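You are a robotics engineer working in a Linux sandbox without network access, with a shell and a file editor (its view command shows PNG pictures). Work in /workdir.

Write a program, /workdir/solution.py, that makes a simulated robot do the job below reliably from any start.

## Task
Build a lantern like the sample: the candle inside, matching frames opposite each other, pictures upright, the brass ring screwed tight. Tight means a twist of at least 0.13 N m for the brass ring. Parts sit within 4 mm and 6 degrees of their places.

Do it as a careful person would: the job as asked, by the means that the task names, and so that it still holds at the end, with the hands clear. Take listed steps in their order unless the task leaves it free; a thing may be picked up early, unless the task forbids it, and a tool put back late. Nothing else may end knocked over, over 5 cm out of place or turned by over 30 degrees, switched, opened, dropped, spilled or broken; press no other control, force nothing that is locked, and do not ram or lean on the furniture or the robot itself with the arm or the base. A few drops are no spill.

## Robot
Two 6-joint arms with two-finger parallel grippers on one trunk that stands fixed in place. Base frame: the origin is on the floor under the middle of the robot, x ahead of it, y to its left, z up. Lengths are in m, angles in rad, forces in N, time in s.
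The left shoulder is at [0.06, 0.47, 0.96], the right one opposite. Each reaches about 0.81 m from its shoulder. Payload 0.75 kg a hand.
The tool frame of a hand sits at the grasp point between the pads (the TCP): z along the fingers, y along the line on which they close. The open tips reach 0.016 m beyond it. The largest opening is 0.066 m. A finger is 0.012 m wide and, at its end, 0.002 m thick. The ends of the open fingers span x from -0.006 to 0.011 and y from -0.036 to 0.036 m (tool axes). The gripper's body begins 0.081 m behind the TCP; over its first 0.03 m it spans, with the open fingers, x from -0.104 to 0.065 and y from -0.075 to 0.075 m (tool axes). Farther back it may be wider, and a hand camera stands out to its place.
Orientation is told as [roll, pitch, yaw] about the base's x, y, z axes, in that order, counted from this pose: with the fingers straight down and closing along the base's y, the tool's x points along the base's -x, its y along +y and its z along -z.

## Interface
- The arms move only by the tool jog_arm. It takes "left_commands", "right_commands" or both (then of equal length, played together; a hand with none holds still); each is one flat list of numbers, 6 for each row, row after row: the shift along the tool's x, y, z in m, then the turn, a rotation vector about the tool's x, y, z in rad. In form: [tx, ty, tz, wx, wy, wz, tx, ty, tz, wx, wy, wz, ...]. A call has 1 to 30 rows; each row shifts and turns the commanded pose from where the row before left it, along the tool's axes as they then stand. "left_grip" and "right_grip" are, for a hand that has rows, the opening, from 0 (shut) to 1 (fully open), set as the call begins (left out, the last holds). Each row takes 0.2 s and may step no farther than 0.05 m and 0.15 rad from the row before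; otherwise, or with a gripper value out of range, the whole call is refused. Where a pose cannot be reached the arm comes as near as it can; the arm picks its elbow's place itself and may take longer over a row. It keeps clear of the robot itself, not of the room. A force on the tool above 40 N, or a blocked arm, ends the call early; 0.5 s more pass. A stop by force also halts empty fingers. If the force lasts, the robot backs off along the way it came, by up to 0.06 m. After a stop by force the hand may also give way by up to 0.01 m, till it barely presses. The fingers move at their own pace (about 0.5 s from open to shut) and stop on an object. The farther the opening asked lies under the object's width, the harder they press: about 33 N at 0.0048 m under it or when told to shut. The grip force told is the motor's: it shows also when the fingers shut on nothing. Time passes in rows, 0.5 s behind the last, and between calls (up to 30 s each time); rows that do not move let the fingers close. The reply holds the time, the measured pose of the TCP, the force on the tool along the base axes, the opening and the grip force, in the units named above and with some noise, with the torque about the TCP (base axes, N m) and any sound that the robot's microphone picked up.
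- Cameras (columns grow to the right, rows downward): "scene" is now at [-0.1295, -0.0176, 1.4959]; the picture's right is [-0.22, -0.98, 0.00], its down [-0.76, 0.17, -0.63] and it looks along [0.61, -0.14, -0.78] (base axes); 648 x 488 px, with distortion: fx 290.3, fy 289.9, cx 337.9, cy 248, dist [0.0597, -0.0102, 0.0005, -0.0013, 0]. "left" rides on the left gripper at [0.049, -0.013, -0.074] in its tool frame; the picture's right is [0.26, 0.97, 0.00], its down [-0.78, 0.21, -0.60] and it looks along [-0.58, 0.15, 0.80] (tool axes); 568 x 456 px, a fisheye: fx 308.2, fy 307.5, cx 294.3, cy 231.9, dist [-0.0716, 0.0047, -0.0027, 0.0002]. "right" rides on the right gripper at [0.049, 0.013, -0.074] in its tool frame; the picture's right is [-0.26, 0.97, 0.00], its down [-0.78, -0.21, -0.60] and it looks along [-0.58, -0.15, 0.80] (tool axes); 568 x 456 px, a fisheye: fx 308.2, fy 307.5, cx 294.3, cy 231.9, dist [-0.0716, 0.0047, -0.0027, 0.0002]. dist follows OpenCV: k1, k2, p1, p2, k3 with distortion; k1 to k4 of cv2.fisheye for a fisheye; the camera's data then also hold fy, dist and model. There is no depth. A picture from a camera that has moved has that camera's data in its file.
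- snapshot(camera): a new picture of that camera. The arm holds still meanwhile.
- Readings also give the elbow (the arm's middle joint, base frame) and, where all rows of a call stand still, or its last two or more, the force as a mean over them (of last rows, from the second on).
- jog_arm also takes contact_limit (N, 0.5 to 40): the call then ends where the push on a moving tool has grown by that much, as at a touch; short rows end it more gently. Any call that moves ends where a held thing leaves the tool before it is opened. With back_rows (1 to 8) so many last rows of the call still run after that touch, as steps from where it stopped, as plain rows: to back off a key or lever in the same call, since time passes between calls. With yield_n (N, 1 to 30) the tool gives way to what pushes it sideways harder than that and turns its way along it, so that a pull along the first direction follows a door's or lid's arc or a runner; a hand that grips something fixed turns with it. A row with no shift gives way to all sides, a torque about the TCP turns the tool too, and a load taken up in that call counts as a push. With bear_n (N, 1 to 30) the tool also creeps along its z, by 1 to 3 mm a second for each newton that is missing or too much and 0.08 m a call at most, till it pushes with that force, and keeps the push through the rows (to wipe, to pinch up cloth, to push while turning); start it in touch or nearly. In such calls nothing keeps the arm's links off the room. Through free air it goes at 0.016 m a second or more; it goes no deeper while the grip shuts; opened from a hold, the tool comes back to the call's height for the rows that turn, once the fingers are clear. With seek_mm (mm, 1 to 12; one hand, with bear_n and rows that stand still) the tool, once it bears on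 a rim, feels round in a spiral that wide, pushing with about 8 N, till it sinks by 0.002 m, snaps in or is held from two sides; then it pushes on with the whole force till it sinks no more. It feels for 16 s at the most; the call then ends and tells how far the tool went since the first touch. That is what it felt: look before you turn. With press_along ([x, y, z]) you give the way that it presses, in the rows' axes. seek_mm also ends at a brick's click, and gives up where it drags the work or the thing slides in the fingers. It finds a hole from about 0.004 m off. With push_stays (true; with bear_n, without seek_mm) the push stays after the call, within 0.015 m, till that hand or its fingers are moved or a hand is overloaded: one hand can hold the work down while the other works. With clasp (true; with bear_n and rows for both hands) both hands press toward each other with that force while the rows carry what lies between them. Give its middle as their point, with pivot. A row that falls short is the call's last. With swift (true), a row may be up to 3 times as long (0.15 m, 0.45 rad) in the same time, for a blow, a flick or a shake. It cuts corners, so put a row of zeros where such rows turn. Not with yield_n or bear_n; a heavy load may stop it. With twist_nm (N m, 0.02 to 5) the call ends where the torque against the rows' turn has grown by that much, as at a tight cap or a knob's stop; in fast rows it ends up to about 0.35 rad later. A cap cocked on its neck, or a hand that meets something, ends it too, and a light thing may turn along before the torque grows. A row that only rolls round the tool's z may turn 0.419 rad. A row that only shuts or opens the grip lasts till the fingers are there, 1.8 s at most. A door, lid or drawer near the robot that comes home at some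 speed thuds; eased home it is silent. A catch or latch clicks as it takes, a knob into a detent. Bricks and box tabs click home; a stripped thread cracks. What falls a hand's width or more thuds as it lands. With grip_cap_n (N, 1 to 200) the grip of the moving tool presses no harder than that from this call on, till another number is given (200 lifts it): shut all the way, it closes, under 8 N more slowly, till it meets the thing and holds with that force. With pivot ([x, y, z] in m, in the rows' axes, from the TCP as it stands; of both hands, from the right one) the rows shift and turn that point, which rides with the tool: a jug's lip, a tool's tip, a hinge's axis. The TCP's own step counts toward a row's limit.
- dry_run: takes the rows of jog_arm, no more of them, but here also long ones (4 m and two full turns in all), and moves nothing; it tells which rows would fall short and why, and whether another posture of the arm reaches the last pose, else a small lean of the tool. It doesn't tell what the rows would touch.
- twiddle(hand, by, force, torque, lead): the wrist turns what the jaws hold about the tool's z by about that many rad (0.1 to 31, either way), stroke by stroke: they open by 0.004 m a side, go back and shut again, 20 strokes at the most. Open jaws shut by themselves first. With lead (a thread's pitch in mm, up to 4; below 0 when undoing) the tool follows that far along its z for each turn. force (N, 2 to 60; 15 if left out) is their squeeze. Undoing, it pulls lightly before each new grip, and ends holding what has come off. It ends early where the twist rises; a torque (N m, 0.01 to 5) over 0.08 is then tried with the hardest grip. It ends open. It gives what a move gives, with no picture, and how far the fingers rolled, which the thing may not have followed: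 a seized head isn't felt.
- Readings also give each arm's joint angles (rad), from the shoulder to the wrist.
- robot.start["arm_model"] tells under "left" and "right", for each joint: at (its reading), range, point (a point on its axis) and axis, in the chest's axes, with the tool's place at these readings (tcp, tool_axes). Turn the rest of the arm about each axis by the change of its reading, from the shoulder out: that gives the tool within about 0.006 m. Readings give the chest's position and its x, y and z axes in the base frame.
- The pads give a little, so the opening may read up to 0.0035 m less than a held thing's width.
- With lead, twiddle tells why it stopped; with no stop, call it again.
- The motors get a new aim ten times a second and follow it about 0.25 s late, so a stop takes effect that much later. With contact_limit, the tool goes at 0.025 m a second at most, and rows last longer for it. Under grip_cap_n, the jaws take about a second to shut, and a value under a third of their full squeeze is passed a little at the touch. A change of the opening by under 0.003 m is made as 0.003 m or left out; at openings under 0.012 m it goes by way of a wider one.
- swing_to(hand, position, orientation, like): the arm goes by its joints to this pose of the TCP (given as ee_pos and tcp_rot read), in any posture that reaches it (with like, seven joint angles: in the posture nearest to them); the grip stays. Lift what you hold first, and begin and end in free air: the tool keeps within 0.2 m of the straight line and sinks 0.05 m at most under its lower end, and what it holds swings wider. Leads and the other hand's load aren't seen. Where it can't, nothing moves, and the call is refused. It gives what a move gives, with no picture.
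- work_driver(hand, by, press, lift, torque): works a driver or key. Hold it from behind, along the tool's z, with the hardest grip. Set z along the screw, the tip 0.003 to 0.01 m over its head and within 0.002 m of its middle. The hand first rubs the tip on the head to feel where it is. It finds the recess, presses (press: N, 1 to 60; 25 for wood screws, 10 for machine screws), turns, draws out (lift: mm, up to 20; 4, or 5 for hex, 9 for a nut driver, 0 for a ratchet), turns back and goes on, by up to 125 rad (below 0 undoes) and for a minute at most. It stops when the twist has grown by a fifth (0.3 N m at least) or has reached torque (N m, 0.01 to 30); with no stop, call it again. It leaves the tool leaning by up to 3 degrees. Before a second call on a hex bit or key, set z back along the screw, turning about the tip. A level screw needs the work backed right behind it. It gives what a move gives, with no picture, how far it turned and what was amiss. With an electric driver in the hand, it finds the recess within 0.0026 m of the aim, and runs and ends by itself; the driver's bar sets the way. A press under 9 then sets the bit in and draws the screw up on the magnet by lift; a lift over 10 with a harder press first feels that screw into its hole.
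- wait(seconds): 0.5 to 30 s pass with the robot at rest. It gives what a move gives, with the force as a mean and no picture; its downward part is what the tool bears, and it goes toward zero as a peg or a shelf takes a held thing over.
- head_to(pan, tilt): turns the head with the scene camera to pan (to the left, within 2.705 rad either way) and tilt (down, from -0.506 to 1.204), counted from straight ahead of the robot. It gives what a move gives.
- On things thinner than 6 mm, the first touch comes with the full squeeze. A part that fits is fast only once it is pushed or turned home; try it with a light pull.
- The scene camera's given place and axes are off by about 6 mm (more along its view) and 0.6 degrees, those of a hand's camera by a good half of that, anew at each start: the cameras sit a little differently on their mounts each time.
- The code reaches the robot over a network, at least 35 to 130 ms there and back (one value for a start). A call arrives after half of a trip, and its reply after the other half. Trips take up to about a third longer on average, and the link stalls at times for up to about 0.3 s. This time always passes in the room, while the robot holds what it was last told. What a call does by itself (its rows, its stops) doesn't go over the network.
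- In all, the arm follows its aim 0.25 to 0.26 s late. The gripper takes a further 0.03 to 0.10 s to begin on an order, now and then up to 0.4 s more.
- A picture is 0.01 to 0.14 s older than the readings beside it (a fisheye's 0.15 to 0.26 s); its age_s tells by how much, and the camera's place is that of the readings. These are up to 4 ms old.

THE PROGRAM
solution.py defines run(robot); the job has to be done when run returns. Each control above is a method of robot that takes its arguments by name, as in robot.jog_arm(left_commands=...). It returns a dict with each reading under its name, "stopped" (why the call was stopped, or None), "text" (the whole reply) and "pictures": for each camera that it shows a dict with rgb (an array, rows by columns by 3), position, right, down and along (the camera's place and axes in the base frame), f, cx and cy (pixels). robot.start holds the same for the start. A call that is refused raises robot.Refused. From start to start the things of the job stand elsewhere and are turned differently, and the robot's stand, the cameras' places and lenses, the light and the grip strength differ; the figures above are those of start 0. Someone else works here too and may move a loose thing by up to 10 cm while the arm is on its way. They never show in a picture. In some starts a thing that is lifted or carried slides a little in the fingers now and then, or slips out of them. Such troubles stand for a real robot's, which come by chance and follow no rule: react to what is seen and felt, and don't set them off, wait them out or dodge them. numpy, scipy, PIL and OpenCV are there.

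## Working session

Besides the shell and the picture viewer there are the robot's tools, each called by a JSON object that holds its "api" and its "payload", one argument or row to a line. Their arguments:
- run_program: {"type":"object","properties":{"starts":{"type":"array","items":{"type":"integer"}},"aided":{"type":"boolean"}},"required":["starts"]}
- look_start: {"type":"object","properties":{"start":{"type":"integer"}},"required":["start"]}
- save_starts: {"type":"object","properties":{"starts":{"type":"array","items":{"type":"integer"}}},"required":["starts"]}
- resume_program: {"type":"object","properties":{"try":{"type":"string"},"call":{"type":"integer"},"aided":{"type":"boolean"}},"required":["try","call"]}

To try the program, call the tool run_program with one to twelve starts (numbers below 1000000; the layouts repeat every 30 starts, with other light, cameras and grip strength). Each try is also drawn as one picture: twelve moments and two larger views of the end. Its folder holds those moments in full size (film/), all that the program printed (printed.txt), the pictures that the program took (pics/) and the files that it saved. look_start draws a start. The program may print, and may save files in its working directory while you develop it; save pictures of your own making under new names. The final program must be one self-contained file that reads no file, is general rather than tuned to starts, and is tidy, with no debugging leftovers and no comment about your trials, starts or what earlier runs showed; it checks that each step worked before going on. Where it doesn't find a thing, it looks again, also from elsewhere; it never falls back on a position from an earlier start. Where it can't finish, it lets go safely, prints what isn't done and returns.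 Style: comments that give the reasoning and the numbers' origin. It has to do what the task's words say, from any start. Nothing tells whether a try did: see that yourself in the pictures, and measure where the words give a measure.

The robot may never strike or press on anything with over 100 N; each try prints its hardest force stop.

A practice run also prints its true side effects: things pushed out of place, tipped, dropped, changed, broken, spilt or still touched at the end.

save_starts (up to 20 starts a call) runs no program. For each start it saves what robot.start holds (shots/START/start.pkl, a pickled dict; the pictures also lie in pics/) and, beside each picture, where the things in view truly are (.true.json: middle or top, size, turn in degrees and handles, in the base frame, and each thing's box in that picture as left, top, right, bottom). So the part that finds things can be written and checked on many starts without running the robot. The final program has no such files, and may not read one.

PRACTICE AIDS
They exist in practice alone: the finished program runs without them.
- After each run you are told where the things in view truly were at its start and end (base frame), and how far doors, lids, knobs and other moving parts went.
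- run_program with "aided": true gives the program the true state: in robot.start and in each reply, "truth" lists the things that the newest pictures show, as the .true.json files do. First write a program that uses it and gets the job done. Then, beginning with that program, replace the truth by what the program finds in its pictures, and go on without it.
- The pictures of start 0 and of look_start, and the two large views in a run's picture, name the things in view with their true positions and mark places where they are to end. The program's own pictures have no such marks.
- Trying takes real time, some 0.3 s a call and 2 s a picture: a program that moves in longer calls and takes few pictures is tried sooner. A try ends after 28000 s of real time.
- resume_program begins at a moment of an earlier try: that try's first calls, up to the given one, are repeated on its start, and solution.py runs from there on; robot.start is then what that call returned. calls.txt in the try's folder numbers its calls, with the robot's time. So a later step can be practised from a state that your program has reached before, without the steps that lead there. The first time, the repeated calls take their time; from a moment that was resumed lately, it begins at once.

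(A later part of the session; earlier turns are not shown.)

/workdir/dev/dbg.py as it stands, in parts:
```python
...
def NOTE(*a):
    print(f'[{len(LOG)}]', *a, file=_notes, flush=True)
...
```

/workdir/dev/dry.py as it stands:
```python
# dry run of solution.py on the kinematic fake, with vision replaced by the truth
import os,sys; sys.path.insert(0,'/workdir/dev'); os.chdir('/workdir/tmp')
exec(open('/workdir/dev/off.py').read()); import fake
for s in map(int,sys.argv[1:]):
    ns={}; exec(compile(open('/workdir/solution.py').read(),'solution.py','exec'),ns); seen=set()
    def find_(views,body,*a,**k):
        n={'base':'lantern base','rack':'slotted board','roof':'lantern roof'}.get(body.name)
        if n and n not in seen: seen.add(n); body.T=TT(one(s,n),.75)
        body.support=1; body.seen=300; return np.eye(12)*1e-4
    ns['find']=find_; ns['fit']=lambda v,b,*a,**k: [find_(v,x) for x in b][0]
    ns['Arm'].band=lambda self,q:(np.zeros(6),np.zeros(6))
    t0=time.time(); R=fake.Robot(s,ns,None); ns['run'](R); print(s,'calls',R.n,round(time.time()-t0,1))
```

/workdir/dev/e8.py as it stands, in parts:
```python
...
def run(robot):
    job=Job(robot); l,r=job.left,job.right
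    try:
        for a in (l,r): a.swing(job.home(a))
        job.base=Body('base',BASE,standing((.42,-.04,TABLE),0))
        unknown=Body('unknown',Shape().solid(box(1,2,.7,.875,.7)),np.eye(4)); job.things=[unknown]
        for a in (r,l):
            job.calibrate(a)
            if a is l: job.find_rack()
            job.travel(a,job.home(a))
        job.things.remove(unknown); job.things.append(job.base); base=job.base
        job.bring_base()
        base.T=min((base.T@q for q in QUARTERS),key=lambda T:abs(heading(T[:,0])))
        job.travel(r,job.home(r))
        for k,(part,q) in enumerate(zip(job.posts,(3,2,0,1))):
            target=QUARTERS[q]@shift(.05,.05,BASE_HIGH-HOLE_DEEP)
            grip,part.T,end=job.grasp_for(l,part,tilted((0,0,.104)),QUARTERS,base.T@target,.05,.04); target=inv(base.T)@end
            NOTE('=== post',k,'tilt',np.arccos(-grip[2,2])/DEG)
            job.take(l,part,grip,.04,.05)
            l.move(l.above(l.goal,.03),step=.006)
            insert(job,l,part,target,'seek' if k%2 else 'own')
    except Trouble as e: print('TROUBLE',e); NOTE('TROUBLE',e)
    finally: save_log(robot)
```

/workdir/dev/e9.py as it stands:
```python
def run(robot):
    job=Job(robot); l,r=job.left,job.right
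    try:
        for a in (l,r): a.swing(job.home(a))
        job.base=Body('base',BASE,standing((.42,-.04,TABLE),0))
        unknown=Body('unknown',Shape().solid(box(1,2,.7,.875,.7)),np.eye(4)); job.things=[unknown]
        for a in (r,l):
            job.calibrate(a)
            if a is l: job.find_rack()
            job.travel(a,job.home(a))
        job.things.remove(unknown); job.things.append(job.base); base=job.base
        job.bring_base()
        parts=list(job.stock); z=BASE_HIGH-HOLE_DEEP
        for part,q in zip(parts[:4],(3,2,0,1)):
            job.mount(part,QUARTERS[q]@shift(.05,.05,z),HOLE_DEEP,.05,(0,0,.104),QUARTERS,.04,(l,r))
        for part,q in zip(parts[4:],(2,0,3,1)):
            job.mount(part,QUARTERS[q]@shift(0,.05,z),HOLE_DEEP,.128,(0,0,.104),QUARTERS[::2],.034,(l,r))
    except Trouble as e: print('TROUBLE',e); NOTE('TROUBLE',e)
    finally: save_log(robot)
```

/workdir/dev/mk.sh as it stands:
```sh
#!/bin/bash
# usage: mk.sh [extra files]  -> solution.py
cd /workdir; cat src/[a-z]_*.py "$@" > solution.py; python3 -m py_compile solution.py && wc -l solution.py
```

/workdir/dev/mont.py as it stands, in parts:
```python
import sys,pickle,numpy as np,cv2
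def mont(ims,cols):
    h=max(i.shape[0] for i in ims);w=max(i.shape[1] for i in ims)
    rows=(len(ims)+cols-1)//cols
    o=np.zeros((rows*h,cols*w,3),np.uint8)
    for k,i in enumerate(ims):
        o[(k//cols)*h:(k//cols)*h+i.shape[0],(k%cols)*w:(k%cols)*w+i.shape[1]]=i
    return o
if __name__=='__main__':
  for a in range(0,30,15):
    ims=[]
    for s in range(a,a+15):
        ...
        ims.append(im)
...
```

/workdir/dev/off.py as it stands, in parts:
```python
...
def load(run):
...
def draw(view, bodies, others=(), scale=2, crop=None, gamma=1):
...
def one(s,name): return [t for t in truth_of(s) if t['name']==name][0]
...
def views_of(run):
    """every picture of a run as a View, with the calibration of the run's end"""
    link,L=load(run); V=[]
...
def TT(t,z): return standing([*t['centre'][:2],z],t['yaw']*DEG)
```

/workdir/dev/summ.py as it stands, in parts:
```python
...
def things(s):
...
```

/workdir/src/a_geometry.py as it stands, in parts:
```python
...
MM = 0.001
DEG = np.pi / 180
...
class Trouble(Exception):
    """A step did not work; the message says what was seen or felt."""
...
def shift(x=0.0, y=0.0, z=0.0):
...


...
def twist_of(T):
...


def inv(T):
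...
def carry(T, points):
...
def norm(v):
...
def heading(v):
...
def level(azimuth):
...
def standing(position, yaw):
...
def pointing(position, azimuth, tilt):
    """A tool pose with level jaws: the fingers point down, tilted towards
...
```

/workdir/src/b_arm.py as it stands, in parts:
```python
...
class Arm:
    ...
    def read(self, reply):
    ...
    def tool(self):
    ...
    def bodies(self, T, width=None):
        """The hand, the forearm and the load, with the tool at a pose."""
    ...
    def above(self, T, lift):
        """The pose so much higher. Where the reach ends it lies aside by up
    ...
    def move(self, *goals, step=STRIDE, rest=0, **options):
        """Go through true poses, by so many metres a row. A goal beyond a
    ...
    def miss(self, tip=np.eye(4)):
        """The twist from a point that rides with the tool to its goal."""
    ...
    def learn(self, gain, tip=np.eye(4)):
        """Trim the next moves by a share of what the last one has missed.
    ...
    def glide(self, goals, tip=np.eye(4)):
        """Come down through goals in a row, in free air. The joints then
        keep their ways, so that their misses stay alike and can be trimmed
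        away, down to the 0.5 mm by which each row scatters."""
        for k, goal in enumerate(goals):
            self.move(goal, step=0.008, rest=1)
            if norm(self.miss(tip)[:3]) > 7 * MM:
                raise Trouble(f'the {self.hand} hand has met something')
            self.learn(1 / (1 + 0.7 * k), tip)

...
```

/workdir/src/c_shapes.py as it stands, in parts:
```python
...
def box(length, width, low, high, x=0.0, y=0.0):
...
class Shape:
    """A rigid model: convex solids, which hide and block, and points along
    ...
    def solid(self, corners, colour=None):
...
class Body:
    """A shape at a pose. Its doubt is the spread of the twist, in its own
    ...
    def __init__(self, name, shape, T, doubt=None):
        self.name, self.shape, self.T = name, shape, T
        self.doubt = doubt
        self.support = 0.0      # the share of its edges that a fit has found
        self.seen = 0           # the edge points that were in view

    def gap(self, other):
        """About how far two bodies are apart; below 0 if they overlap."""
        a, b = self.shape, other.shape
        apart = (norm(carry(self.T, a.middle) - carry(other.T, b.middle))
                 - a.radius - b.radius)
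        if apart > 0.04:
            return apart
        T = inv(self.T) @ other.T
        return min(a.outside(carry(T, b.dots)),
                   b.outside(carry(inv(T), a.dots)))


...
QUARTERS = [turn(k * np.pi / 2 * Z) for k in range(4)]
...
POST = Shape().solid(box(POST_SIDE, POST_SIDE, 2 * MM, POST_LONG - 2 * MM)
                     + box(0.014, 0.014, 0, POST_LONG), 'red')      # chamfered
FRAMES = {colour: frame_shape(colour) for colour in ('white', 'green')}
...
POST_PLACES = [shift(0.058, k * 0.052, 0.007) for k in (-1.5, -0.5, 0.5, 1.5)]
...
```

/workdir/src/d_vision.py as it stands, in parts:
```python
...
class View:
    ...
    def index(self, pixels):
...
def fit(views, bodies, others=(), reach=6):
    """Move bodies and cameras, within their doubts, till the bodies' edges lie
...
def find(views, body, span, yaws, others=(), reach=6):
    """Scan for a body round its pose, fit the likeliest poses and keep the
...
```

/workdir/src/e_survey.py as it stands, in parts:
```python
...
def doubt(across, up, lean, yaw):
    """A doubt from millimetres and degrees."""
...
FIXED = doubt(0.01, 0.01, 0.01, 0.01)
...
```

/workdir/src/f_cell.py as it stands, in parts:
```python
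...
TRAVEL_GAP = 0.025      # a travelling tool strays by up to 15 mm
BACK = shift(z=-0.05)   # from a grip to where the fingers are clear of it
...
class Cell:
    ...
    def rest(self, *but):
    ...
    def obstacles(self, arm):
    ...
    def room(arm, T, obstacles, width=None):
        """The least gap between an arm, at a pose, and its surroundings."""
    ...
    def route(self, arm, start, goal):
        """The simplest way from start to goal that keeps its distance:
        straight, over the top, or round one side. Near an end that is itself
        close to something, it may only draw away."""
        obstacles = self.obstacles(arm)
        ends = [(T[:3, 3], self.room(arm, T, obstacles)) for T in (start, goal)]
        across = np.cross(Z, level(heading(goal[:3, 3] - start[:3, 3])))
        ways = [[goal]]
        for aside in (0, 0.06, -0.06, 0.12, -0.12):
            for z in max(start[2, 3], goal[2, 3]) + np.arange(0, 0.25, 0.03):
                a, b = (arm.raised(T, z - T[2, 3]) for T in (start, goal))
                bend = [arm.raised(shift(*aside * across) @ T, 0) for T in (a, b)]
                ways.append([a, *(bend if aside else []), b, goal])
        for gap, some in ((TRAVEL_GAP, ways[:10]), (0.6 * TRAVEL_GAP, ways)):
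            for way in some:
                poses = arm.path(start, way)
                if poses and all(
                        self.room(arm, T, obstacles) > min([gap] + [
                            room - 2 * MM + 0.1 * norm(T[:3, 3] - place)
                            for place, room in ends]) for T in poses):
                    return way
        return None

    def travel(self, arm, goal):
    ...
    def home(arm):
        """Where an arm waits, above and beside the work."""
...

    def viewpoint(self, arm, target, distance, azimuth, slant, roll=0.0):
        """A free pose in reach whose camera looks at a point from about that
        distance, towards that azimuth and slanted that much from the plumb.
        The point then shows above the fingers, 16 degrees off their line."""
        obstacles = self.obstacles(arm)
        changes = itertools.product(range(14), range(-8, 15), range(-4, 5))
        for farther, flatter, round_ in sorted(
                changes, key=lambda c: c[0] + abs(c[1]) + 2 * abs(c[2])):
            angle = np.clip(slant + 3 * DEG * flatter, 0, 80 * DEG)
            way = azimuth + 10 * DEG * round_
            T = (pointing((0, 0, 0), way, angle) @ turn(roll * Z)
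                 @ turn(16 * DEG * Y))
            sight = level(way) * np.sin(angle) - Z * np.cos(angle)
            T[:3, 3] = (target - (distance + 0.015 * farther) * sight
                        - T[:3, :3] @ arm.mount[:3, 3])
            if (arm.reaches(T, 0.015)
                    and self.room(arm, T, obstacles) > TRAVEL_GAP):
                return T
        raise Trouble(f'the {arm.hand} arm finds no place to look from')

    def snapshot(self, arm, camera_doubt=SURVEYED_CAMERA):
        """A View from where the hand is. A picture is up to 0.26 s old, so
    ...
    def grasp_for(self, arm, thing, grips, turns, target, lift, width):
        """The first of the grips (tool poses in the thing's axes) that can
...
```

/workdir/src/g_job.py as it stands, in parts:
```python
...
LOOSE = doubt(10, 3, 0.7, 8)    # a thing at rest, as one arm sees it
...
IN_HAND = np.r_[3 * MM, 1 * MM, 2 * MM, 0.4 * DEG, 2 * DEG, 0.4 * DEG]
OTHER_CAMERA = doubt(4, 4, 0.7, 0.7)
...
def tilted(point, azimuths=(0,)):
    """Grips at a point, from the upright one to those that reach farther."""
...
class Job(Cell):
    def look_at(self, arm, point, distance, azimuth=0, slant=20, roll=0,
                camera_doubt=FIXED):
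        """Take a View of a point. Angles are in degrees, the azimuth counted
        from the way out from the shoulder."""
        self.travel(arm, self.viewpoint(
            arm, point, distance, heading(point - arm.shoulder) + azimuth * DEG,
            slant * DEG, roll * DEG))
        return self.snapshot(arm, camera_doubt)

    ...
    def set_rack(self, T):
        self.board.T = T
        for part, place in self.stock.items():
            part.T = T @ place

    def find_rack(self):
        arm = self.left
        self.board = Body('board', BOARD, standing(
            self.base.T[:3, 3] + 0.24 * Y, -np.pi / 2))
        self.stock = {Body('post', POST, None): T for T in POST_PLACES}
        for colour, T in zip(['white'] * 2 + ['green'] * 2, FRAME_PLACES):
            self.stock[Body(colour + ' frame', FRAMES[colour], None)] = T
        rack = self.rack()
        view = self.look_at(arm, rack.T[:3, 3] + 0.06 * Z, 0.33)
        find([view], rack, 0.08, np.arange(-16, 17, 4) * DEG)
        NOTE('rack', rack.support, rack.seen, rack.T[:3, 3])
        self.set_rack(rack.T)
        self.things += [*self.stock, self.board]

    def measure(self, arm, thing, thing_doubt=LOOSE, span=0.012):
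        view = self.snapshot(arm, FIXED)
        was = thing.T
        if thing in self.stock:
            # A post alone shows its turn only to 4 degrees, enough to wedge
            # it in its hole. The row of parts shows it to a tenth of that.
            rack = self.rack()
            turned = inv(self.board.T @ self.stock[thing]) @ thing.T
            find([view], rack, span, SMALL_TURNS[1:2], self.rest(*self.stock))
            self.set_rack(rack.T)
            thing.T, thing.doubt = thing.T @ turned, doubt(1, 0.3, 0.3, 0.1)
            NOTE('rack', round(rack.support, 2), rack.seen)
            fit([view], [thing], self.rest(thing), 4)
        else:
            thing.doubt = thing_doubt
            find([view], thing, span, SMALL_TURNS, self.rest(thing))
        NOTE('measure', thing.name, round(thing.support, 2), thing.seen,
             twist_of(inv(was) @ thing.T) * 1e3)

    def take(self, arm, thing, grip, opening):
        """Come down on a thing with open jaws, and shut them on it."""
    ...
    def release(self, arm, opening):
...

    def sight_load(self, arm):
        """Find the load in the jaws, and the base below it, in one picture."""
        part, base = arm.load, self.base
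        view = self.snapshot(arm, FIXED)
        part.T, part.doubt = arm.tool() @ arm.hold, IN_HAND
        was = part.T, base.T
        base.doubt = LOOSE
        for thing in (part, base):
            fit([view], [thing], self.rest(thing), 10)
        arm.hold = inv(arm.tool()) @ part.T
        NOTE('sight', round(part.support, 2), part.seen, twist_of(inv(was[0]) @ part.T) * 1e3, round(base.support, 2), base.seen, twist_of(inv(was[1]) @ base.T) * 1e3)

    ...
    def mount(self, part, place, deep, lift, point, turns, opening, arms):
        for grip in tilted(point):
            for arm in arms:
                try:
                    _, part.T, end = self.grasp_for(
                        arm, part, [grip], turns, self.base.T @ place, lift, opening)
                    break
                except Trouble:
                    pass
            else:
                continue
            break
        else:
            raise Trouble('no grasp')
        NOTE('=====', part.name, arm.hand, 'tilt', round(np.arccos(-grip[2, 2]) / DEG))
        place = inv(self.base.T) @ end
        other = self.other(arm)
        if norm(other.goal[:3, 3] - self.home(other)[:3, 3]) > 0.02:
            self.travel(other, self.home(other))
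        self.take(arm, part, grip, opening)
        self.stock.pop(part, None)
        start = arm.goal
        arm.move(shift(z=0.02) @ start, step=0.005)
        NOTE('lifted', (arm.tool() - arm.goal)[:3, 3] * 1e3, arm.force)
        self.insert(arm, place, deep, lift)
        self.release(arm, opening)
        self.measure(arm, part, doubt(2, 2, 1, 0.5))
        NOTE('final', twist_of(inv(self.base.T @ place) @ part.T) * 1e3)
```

View /workdir/runs/012_start4/film.png

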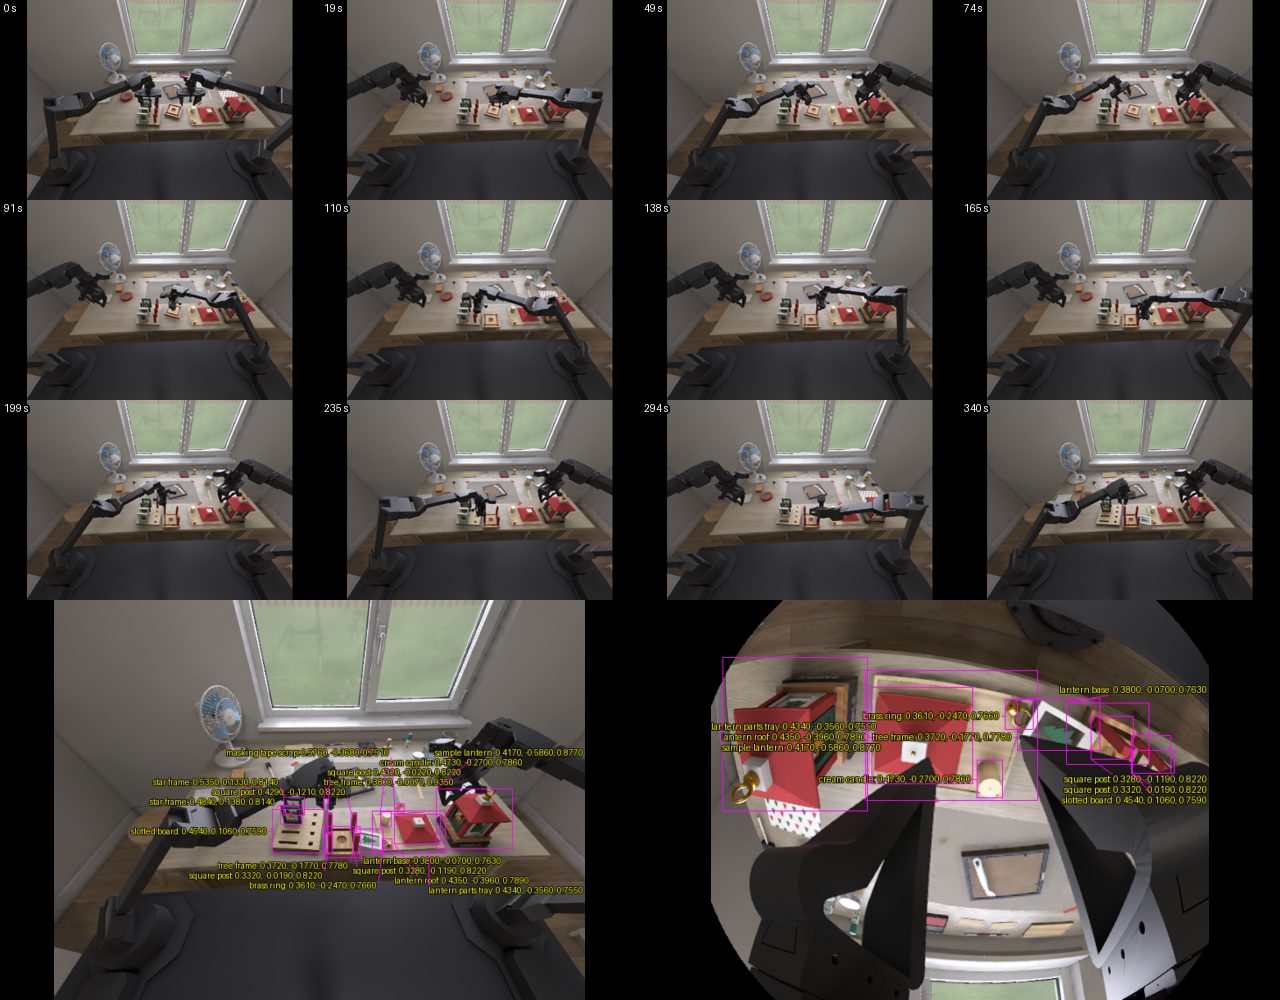

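```bash
cd /workdir && cat > tmp/v4.py <<'E'
exec(open('/workdir/dev/off.py').read())
for run,h,a,b in (('012_start9','left',74,82),('012_start13','left',98,103),('012_start4','left',219,223)):
    link,L=load(run); print(run)
    for i in range(a-1,min(b,len(L))):
        n,k,r,st=L[i]; s=st[h]
        if n!='jog_arm': continue
        print(i+1,len(k[h+'_commands'])//6,'goal',s['goal'][:3,3]*1e3,'miss',(s['goal'][:3,3]-s['tool'][:3,3])*1e3,'q',s['q'],'q-aim',(s['q']-s['aim'])*1e3,'way',s['way'].astype(int),'trim',(s['trim']*1e3).round(0),r[h+'_ft_force'])
link,L,V=views_of('012_start4'); ims=[]
for v in V:
    if v.call in (178,186,192,208,213,221):
        v.free[:]=1; st=v.st[v.hand]; b=Body('f',FRAMES['white'],v.tool@st['hold'])
        ims.append(draw(v,[b] if st['width']<.012 else [],scale=1.15,gamma=.7))
cv2.imwrite('tmp/a.png',np.vstack([np.hstack(ims[:3]),np.hstack(ims[3:6])]))
E
python3 tmp/v4.py
```

```text
012_start9
74 14 goal [303.32 -41.55 918.09] miss [ 1.57 -0.52  0.24] q [-1.11  0.85  0.69 -0.06  1.57  0.46] q-aim [-2.05 -0.22  1.21 -0.18  4.57 -1.69] way [-1  1 -1  1  1 -1] trim [0. 0. 0. 0. 0. 0.] [-5.1, 9.7, -0.9]
77 3 goal [305.85 -39.62 911.68] miss [ 1.36 -0.64  0.66] q [-1.11  0.83  0.75 -0.06  1.52  0.47] q-aim [-2.08 -6.12 13.68  1.15 -6.66  3.59] way [ 1 -1  1  1 -1  1] trim [0. 0. 0. 0. 0. 0.] [7.2, -16.1, 1.5]
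78 4 goal [305.85 -39.62 897.68] miss [ 0.02 -0.49  2.79] q [-1.1   0.84  0.78 -0.06  1.48  0.46] q-aim [-0.97  2.55  6.36 -1.19 -0.88  2.21] way [ 1  1  1 -1 -1 -1] trim [ 2.  2. -6. -1.  1. -4.] [1.5, -3.7, 3.4]
81 3 goal [305.8  -39.72 891.26] miss [ 0.33 -1.88  7.87] q [-1.11  0.85  0.81 -0.06  1.45  0.46] q-aim [ -1.94   3.16  27.73   3.19 -17.09   1.14] way [-1  1  1  1 -1  1] trim [ 2. -0. -7.  0.  1. -3.] [3.4, -6.1, 2.3]
012_start13
98 14 goal [224.08 -66.84 917.37] miss [ 0.42 -1.65  1.55] q [-1.26  0.82  0.76 -0.02  1.59  0.36] q-aim [  0.93  -9.37  22.72  -2.57 -12.33   0.84] way [-1  1 -1 -1  1 -1] trim [0. 0. 0. 0. 0. 0.] [-5.1, 14.6, -3.1]
101 4 goal [223.38 -67.2  909.2 ] miss [-0.24 -0.91 -4.39] q [-1.26  0.82  0.77 -0.01  1.58  0.35] q-aim [ 1.5  -6.86 -1.79 -1.76  7.52  2.51] way [-1 -1  1  1 -1 -1] trim [0. 0. 0. 0. 0. 0.] [5.2, -13.3, 1.4]
102 4 goal [223.38 -67.2  895.2 ] miss [ 0.86 -1.14  6.59] q [-1.27  0.84  0.82 -0.    1.52  0.35] q-aim [-0.1  -0.2   7.76  0.64  0.86  1.97] way [-1  1  1  1 -1 -1] trim [-2.  7.  2.  2. -7. -2.] [1.3, -3.4, 2.5]
012_start4
219 27 goal [381.95  -2.27 996.  ] miss [ 2.55 -0.53  5.7 ] q [-1.04  0.75  0.68  0.17  1.58 -0.99] q-aim [  0.4   -3.77  23.62 -11.25  -9.07   4.8 ] way [-1  1  1 -1 -1 -1] trim [0. 0. 0. 0. 0. 0.] [1.6, -1.8, 3.1]
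222 4 goal [382.57  -3.05 987.76] miss [ 2.05 -0.02  6.41] q [-1.04  0.76  0.68  0.18  1.57 -1.  ] q-aim [-1.92  7.69  5.65 -3.48  2.35 -0.09] way [-1  1  1  1 -1 -1] trim [0. 0. 0. 0. 0. 0.] [0.6, -0.9, 1.5]
```

View /workdir/tmp/a.png

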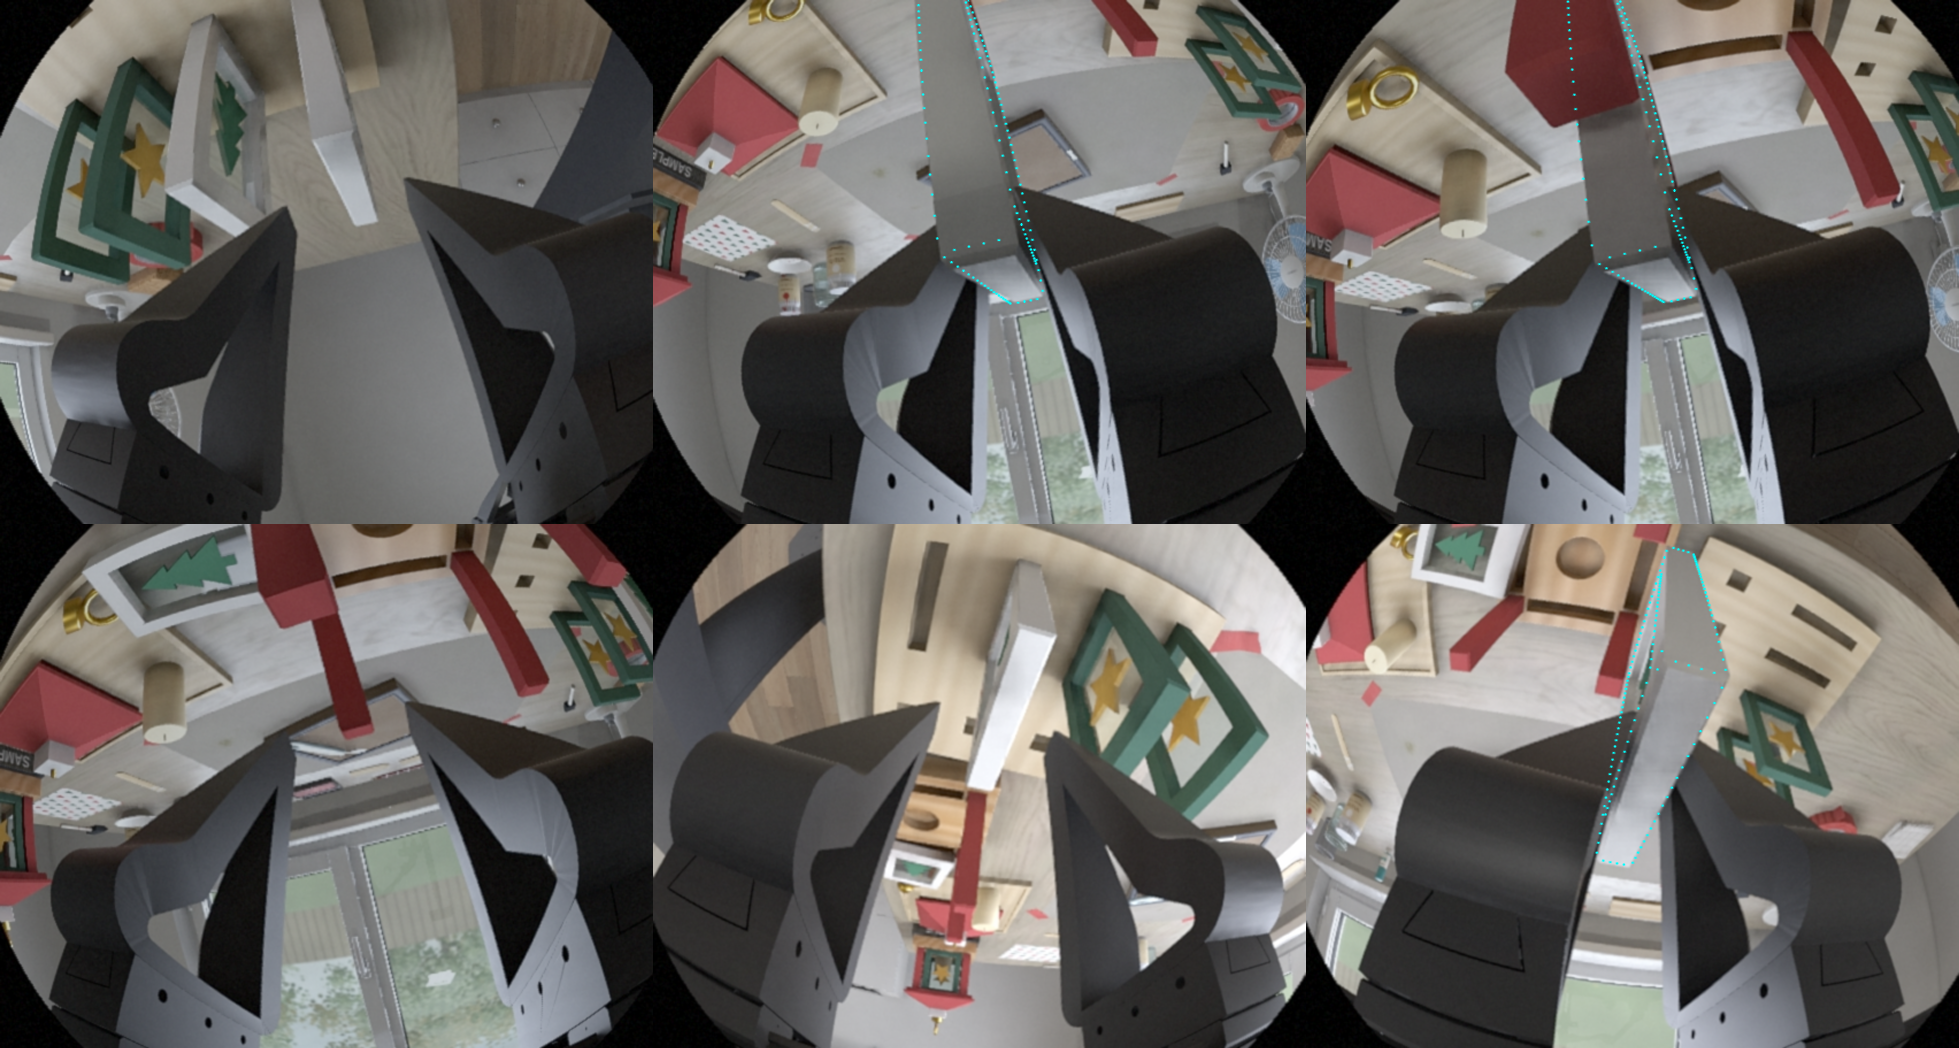

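```bash
cd /workdir
python3 - <<'E'
p='src/c_shapes.py'; s=open(p).read()
s=s.replace('''        self.name, self.shape, self.T = name, shape, T
        self.doubt = doubt
''','''        self.riders = {}        # the bodies that stand in it, and their places
        self.name, self.shape, self.T = name, shape, T
        self.doubt = doubt
''')
s=s.replace('''    def gap(self, other):''','''    @property
    def T(self):
        return self._T

    @T.setter
    def T(self, T):
        self._T = T
        for rider, place in self.riders.items():
            rider.T = T @ place

    def gap(self, other):''')
open(p,'w').write(s)
p='src/b_arm.py'; s=open(p).read()
s=s.replace('''            if norm(self.miss(tip)[:3]) > 7 * MM:
''','''            # A stretched arm may sink 8 mm too far, but it never stays high.
            if (self.tool() - goal)[2, 3] > 8 * MM:
''')
open(p,'w').write(s)
p='src/f_cell.py'; s=open(p).read()
s=s.replace('''    def viewpoint(self, arm, target, distance, azimuth, slant, roll=0.0):''','''    def viewpoint(self, arm, target, distance, azimuth, slant, roll, keep_off):''')
s=s.replace('''        obstacles = self.obstacles(arm)
        changes =''','''        obstacles = self.obstacles(arm) + list(keep_off)
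        changes =''')
open(p,'w').write(s)
p='src/g_job.py'; s=open(p).read()
s=s.replace("camera_doubt=FIXED):","camera_doubt=FIXED, keep_off=()):").replace("slant * DEG, roll * DEG))","slant * DEG, roll * DEG, keep_off))")
s=s.replace("""        self.board.T = T
        for part, place in self.stock.items():
            part.T = T @ place
""","""        self.board.T = T
""").replace("self.stock = {Body('post', POST, None): T for T in POST_PLACES}","self.stock = self.board.riders = {Body('post', POST, None): T for T in POST_PLACES}")
a=s.index('    def sight_load')
s=s[:a]+'''    def watch(self, arm, target, low):
        """Bring the other hand's camera to where it sees a target, clear of
        an arm that will come down to the pose `low`."""
        other = self.other(arm)
        self.travel(other, self.viewpoint(
            other, target, 0.25, heading(target - other.shoulder), 50 * DEG, 0,
            arm.bodies(low)))

    def sight(self, arm, part, part_doubt):
        """Find a part and the base as both hands see them, in this arm's
        terms. The other arm's terms differ by up to 5 mm, so its camera is
        first placed by the base."""
        base = self.base
        own = self.snapshot(arm, FIXED)
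        side = self.snapshot(self.other(arm), OTHER_CAMERA)
        was = part.T, base.T, side.T
        base.doubt, part.doubt = FIXED, part_doubt
        find([side], base, 0.012, [0], self.rest(base))
        side.T, base.T = was[1] @ inv(base.T) @ side.T, was[1]
        base.doubt = LOOSE
        for reach in (10, 5):
            fit([own, side], [part, base], self.rest(part, base), reach)
        NOTE('sight', round(part.support, 2), part.seen, twist_of(inv(was[0]) @ part.T) * 1e3, round(base.support, 2), base.seen, twist_of(inv(was[1]) @ base.T) * 1e3, twist_of(inv(was[2]) @ side.T) * 1e3)

    def sight_load(self, arm):
        arm.load.T = arm.tool() @ arm.hold
        self.sight(arm, arm.load, IN_HAND)
        arm.hold = inv(arm.tool()) @ arm.load.T

    def insert(self, arm, place, deep, lift):
        """Set the load into its hole, whose floor is at `place` on the base."""
        def pose(height):
            return (self.base.T @ place @ shift(z=deep + height)
                    @ inv(arm.hold))

        def foot():
            return twist_of(inv(self.base.T @ place @ shift(z=deep))
                            @ arm.tool() @ arm.hold)

        self.travel(arm, arm.above(pose(-deep), lift))
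        self.watch(arm, carry(self.base.T @ place, 0.05 * Z), pose(-deep))
        self.sight_load(arm)
        for attempt in range(4):
            high = (arm.goal - pose(0))[2, 3]
            arm.glide([arm.above(pose(-deep), deep + h) for h in
                       np.r_[np.arange(high - 0.01, 0.025, -0.03), 0.018]], arm.hold)
            self.sight_load(arm)
            arm.glide([pose(h * MM) for h in (12, 7, 3)], arm.hold)
            NOTE('hover', foot() * 1e3)
            for k in range(7):
                aside = 0.15 * MM * k * level(2.4 * k)
                arm.move(shift(*aside) @ pose(-4 * MM), step=0.004, rest=1)
                NOTE('try', k, foot() * 1e3)
                if foot()[2] < -2.3 * MM:
                    arm.move(pose(-deep - 2 * MM), step=0.004, rest=1)
                    break
                arm.learn(0.6 * np.array([1, 1, 0, 1, 1, 1]), arm.hold)
            NOTE('down', foot() * 1e3)
            self.sight_load(arm)
            NOTE('seen', foot() * 1e3)
            if foot()[2] < 3 * MM - deep and norm(foot()[:2]) < 2 * MM:
                return
            arm.move(pose(0.03), step=0.006)
        raise Trouble('does not go in')

    def mount(self, part, place, deep, lift, grips, turns, opening, arms):
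        for grip in grips:
            for arm in arms:
                try:
                    _, part.T, end = self.grasp_for(
                        arm, part, [grip], turns, self.base.T @ place, lift, opening)
                    break
                except Trouble:
                    pass
            else:
                continue
            break
        else:
            raise Trouble('no grasp')
        NOTE('=====', part.name, arm.hand, 'tilt', round(np.arccos(-grip[2, 2]) / DEG), grip[0, 3])
        place = inv(self.base.T) @ end
        other = self.other(arm)
        if norm(other.goal[:3, 3] - (part.T @ grip)[:3, 3]) < 0.3:
            self.travel(other, self.home(other))
        self.stock[part] = inv(self.board.T) @ part.T
        self.take(arm, part, grip, opening)
        self.stock.pop(part, None)
        start = arm.goal
        arm.move(shift(z=0.02) @ start, step=0.005)
        NOTE('lifted', (arm.tool() - arm.goal)[:3, 3] * 1e3, arm.force)
        self.insert(arm, place, deep, lift)
        self.release(arm, opening)
        part.T = self.base.T @ place
        self.sight(arm, part, doubt(2, 2, 1, 0.5))
        NOTE('final', twist_of(inv(self.base.T @ place) @ part.T) * 1e3)
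        self.base.riders[part] = place
'''
s=s.replace("""            turned = inv(self.board.T @ self.stock[thing]) @ thing.T
""","").replace("thing.T, thing.doubt = thing.T @ turned, doubt(1, 0.3, 0.3, 0.1)","thing.doubt = doubt(1, 0.3, 0.3, 0.1)")
open(p,'w').write(s)
p='dev/e9.py'; s=open(p).read()
s=s.replace("(0,0,.104),QUARTERS,","tilted((0,0,.104)),QUARTERS,").replace("(0,0,.104),QUARTERS[::2]","FG,QUARTERS[::2]")
s=s.replace("        parts=list","        FG=[pointing((-g,0,.104),0,t*DEG) for t,g in ((0,0),(10,0),(15,0),(20,0),(20,.01),(25,.01),(25,.02),(30,.02),(35,.02),(35,.028),(40,.028),(45,.028))]\n        parts=list")
open(p,'w').write(s)
p='dev/dry.py'; s=open(p).read()
s=s.replace("body.T=TT(one(s,n),.75)","body.T=TT(one(s,n),.75) if s!=27 or n!='slotted board' else standing((.49,.2,.75),-1.57)")
s=s.replace("print(s,'calls',R.n,round(time.time()-t0,1))","print(s,'calls',R.n,round(time.time()-t0,1),' '.join(' '.join(l.split()[-4:]).replace('tilt ','') [0]+':'+'/'.join(l.split()[-2:]).replace('-0.0','').replace('/0.0','') for l in open(ns['_notes'].name) if '=====' in l))")
s=s.replace("os.chdir('/workdir/tmp')","os.makedirs(f'/workdir/tmp/dry{sys.argv[1]}',exist_ok=True); os.chdir(f'/workdir/tmp/dry{sys.argv[1]}')")
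open(p,'w').write(s)
E
cat > dev/dryall.sh <<'E'
cd /workdir; (python3 dev/dry.py $(seq 0 14) > tmp/d1.txt 2>&1 & python3 dev/dry.py $(seq 15 29) > tmp/d2.txt 2>&1; wait); cat tmp/d1.txt tmp/d2.txt
E
chmod +x dev/dryall.sh; dev/mk.sh dev/dbg.py dev/e9.py; dev/dryall.sh
```

```text
1366 solution.py
0 calls 271 4.0 r:25 l:15 l:10 l:10 l:35/2 l:0 l:20/1 l:10
1 calls 274 4.6 l:10 l:0 l:0 l:0 l:0 l:0 l:0 l:0
TROUBLE the right arm finds no free way
2 calls 252 4.3 r:10 l:10 l:0 l:0 l:25/2 l:0 l:10 l:0
3 calls 277 4.1 r:0 r:0 r:0 l:10 r:10 l:10 r:20 l:20
TROUBLE no grasp
4 calls 218 3.5 r:15 r:20 l:15 l:20 r:35/2 l:15
TROUBLE the left arm finds no free way
5 calls 164 4.0 l:0 l:0 l:0 l:0 l:0
TROUBLE the right arm finds no free way
6 calls 254 4.8 l:20 l:0 l:0 l:10 l:15 l:0 l:15 l:0
7 calls 272 4.0 r:25 l:15 l:10 l:10 l:40/28 l:0 l:20/1 l:10
TROUBLE the left arm finds no free way
8 calls 165 4.3 l:10 l:0 l:0 l:10 l:10
TROUBLE the left arm finds no free way
9 calls 165 4.1 l:10 l:0 l:0 l:0 l:0
TROUBLE the right arm finds no free way
10 calls 250 4.6 l:15 l:0 l:0 l:0 l:15 l:0 l:10 l:0
TROUBLE the right arm finds no free way
11 calls 252 4.2 l:15 l:0 l:0 l:0 l:15 l:0 l:10 l:0
12 calls 274 3.9 r:25 l:15 l:10 l:15 l:40/28 l:0 l:25/1 l:10
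13 calls 272 4.1 l:10 l:0 l:0 l:0 l:10 l:0 l:0 l:0
TROUBLE the right arm finds no free way
14 calls 253 4.6 l:10 l:0 l:0 l:0 l:0 l:0 l:0 l:0
TROUBLE the left arm finds no free way
15 calls 165 4.1 l:0 l:0 l:0 l:0 l:0
16 calls 273 4.3 r:10 l:0 l:0 l:0 l:15 l:0 l:10 l:0
17 calls 273 5.3 r:10 l:10 l:0 l:0 l:20/1 l:0 l:10 l:0
TROUBLE the left arm finds no free way
18 calls 166 4.0 l:0 l:0 l:0 l:0 l:0
TROUBLE the left arm finds no free way
19 calls 165 3.9 l:0 l:0 l:0 l:0 l:0
TROUBLE no grasp
20 calls 216 3.5 r:35 l:20 l:10 l:20 l:40/28 l:10
TROUBLE the right arm finds no free way
21 calls 254 4.3 r:0 l:10 l:0 l:0 r:20/1 l:0 l:15 l:10
TROUBLE the right arm finds no free way
22 calls 253 4.4 l:30 l:10 l:10 l:10 l:25/1 l:0 l:20 l:0
TROUBLE the left arm finds no free way
23 calls 165 3.9 l:0 l:0 l:0 l:0 l:0
TROUBLE the right arm finds no free way
24 calls 225 4.7 l:0 l:0 l:0 l:0 l:0 l:0 l:0
TROUBLE the left arm finds no free way
25 calls 166 4.2 l:0 l:0 l:0 l:0 l:0
TROUBLE the left arm finds no free way
26 calls 167 4.0 l:0 l:0 l:0 l:0 l:0
TROUBLE the right arm finds no free way
27 calls 254 4.4 l:30 l:10 l:10 l:10 l:25/1 l:0 l:20 l:0
TROUBLE the left arm finds no free way
28 calls 164 4.0 l:0 l:0 l:0 l:0 l:0
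TROUBLE the left arm finds no free way
29 calls 167 3.9 l:0 l:0 l:0 l:0 l:0
```

```bash
cd /workdir && for s in 2 5 24; do python3 dev/dry.py $s >/dev/null; tail -5 tmp/dry$s/notes.txt | cut -c1-330; done
```

```text
[333] no way right [ 0.3  -0.16  0.92] [ 0.77 -0.07  2.36  1.07  0.3  -1.35] 12:hand-hand -> [ 0.19 -0.2   0.98] [ 1.1  -0.55  2.49  0.08  0.56 -0.13] 26:hand-hand
[333]     ['12:hand-hand', '12:hand-hand', '12:hand-hand', '-2:hand-hand', '8:hand-hand', '26:hand-hand', '26:hand-hand']
[333]     ['12:hand-hand', '12:hand-hand', '11:hand-hand', '6:hand-hand', '16:hand-hand', '28:hand-hand', '47:hand-hand', '29:hand-hand', '26:hand-hand']
[333]     ['12:hand-hand', '12:hand-hand', '11:hand-hand', '3:hand-hand', '3:hand-hand', '0:hand-hand', '12:hand-hand', '29:hand-hand', '45:hand-hand', '47:hand-hand', '28:hand-hand']
[333] TROUBLE the right arm finds no free way
[218] no way left [0.27 0.28 0.88] [-0.74 -0.04  2.26 -0.    0.92  0.86] 9:load-board -> [0.28 0.01 1.  ] [-1.12  0.54  1.   -0.    1.6  -1.12] 12:load-post
[218]     ['9:load-board', '40:load-white frame', '40:load-white frame', '40:load-white frame', '31:load-white frame', '33:load-white frame', '35:load-post', '16:load-post', '12:load-post', '12:load-post', '17:hand-hand', '10:hand-hand', '12:load-post']
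[218]     ['9:load-board', '40:load-white frame', '40:load-white frame', '40:load-white frame', '54:load-board', '51:load-board', '41:hand-hand', '56:load-board', '50:load-hand', '56:hand-hand', '35:hand-hand', '14:hand-hand', '11:hand-hand', '-6:hand-hand', '8:hand-hand']
[218]     ['9:load-board', '40:load-white frame', '40:load-white frame', '47:load-white frame', '66:load-board', '111:load-board', '103:hand-hand', '79:hand-hand', '56:hand-hand', '69:load-hand', '42:load-hand', '66:hand-hand', '55:hand-hand', '42:forearm-hand', '30:load-hand', '17:hand-hand', '1:hand-hand', '12:load-post']
[218] TROUBLE the left arm finds no free way
[297] no way right [ 0.28 -0.02  0.95] [ 1.1   0.18  1.9   0.06  0.36 -0.09] 30:hand-hand -> [ 0.35 -0.06  0.92] [ 0.86  0.23  2.01  1.08  0.28 -1.31] 30:hand-hand
[297]     ['30:hand-hand', '30:hand-hand', '10:hand-hand', '10:hand-hand', '16:hand-hand']
[297]     ['30:hand-hand', '31:hand-hand', '34:hand-hand', '14:hand-hand', '17:hand-hand', '11:hand-hand', '11:hand-hand']
[297]     ['30:hand-hand', '29:hand-hand', '29:hand-hand', '34:hand-hand', '13:hand-hand', '22:hand-hand', '27:hand-hand', '13:hand-hand', '11:hand-hand', '30:hand-hand']
[297] TROUBLE the right arm finds no free way
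```

```bash
cd /workdir && python3 - <<'E'
p='src/f_cell.py'; s=open(p).read()
s=s.replace('''    def viewpoint(self, arm, target, distance, azimuth, slant, roll, keep_off):''','''    def viewpoint(self, arm, target, distance, azimuth, slant, roll=0,
                  keep_off=()):''')
s=s.replace('''        obstacles = self.obstacles(arm) + list(keep_off)
''','''        obstacles = self.obstacles(arm)
''')
s=s.replace('''                    and self.room(arm, T, obstacles) > TRAVEL_GAP):
                return T
''','''                    and self.room(arm, T, obstacles) > TRAVEL_GAP
                    and all(body.gap(kept) > 2 * TRAVEL_GAP
                            for body in arm.bodies(T) for kept in keep_off)):
                return T
''')
open(p,'w').write(s)
p='src/g_job.py'; s=open(p).read()
s=s.replace("camera_doubt=FIXED, keep_off=()):","camera_doubt=FIXED):").replace("slant * DEG, roll * DEG, keep_off))","slant * DEG, roll * DEG))")
s=s.replace('''            other, target, 0.25, heading(target - other.shoulder), 50 * DEG, 0,
            arm.bodies(low)))''','''            other, target, 0.27, heading(target - other.shoulder), 45 * DEG, 0,
            arm.bodies(arm.goal) + arm.bodies(low) + arm.bodies(low @ BACK)))''')
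s=s.replace("if norm(other.goal[:3, 3] - (part.T @ grip)[:3, 3]) < 0.3:","if norm(other.goal[:3, 3] - self.home(other)[:3, 3]) > 0.02:")
open(p,'w').write(s)
p='dev/e9.py'; s=open(p).read()
s=s.replace("zip(parts[4:],(2,0,3,1))","zip([parts[k] for k in (4,6,5,7)],(2,3,0,1))")
open(p,'w').write(s)
E
dev/mk.sh dev/dbg.py dev/e9.py; dev/dryall.sh
```

```text
1369 solution.py
0 calls 277 5.1 r:25 l:15 l:10 l:10 l:35/2 l:20/1 l:0 l:10
1 calls 279 5.2 l:10 l:0 l:0 l:0 l:0 l:0 l:0 l:0
2 calls 277 5.4 r:10 l:10 l:0 l:0 l:25/2 l:10 l:0 l:0
3 calls 277 5.3 r:0 r:0 r:0 l:10 r:10 r:20 l:10 l:20
4 calls 278 5.4 r:15 r:20 l:15 l:20 r:35/2 l:30/2 l:15 l:15
5 calls 278 5.5 l:0 l:0 l:0 l:0 l:0 l:0 l:0 l:0
6 calls 279 5.4 l:20 l:0 l:0 l:10 l:15 l:15 l:0 l:0
7 calls 278 5.3 r:25 l:15 l:10 l:10 l:40/28 l:20/1 l:0 l:10
8 calls 279 5.4 l:10 l:0 l:0 l:10 l:10 l:10 l:0 l:0
9 calls 279 4.8 l:10 l:0 l:0 l:0 l:0 l:0 l:0 l:0
10 calls 277 5.1 l:15 l:0 l:0 l:0 l:15 l:10 l:0 l:0
11 calls 279 5.4 l:15 l:0 l:0 l:0 l:15 l:10 l:0 l:0
12 calls 279 4.9 r:25 l:15 l:10 l:15 l:40/28 l:25/1 l:0 l:10
13 calls 278 5.4 l:10 l:0 l:0 l:0 l:10 l:0 l:0 l:0
14 calls 279 5.6 l:10 l:0 l:0 l:0 l:0 l:0 l:0 l:0
15 calls 279 5.7 l:0 l:0 l:0 l:0 l:0 l:0 l:0 l:0
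16 calls 278 5.2 r:10 l:0 l:0 l:0 l:15 l:10 l:0 l:0
17 calls 277 5.0 r:10 l:10 l:0 l:0 l:20/1 l:10 l:0 l:0
18 calls 280 5.8 l:0 l:0 l:0 l:0 l:0 l:0 l:0 l:0
19 calls 279 5.8 l:0 l:0 l:0 l:0 l:0 l:0 l:0 l:0
20 calls 279 5.3 r:35 l:20 l:10 l:20 l:40/28 l:25/2 l:10 l:10
21 calls 277 5.1 r:0 l:10 l:0 l:0 r:20/1 l:15 l:0 l:10
22 calls 278 5.3 l:30 l:10 l:10 l:10 l:25/1 l:20 l:0 l:0
23 calls 279 5.8 l:0 l:0 l:0 l:0 l:0 l:0 l:0 l:0
24 calls 279 5.1 l:0 l:0 l:0 l:0 l:0 l:0 l:0 l:0
25 calls 280 5.4 l:0 l:0 l:0 l:0 l:0 l:0 l:0 l:0
26 calls 281 5.3 l:0 l:0 l:0 l:0 l:0 l:0 l:0 l:0
27 calls 279 5.0 l:30 l:10 l:10 l:10 l:25/1 l:20 l:0 l:0
28 calls 278 5.8 l:0 l:0 l:0 l:0 l:0 l:0 l:0 l:0
29 calls 281 6.0 l:0 l:0 l:0 l:0 l:0 l:0 l:0 l:0
```

```bash
cd /workdir && python3 - <<'E'
p='dev/e9.py'; s=open(p).read()
s=s.replace("            if a is l: job.find_rack()\n","""            if a is l: job.find_rack()
            else:
                job.things.append(Body('sample',Shape().solid(box(.6,.4,.7,1.01,.45,-.65)),np.eye(4)))
                for dy,d,az,sl in ((-.28,.36,0,20),(-.42,.45,0,15),(-.17,.25,-30,30)): job.look_at(r,job.base.T[:3,3]+dy*Y,d,az,sl)
""")
open(p,'w').write(s)
E
dev/mk.sh dev/dbg.py dev/e9.py; python3 dev/dry.py 4 9 13 20
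```

```text
1372 solution.py
4 calls 284 5.5 r:15 r:20 l:15 l:20 r:35/2 l:30/2 l:15 l:15
9 calls 285 5.5 l:10 l:0 l:0 l:0 l:0 l:0 l:0 l:0
13 calls 284 5.6 l:10 l:0 l:0 l:0 l:10 l:0 l:0 l:0
20 calls 285 5.8 r:35 l:20 l:10 l:20 l:40/28 l:25/2 l:10 l:10
```

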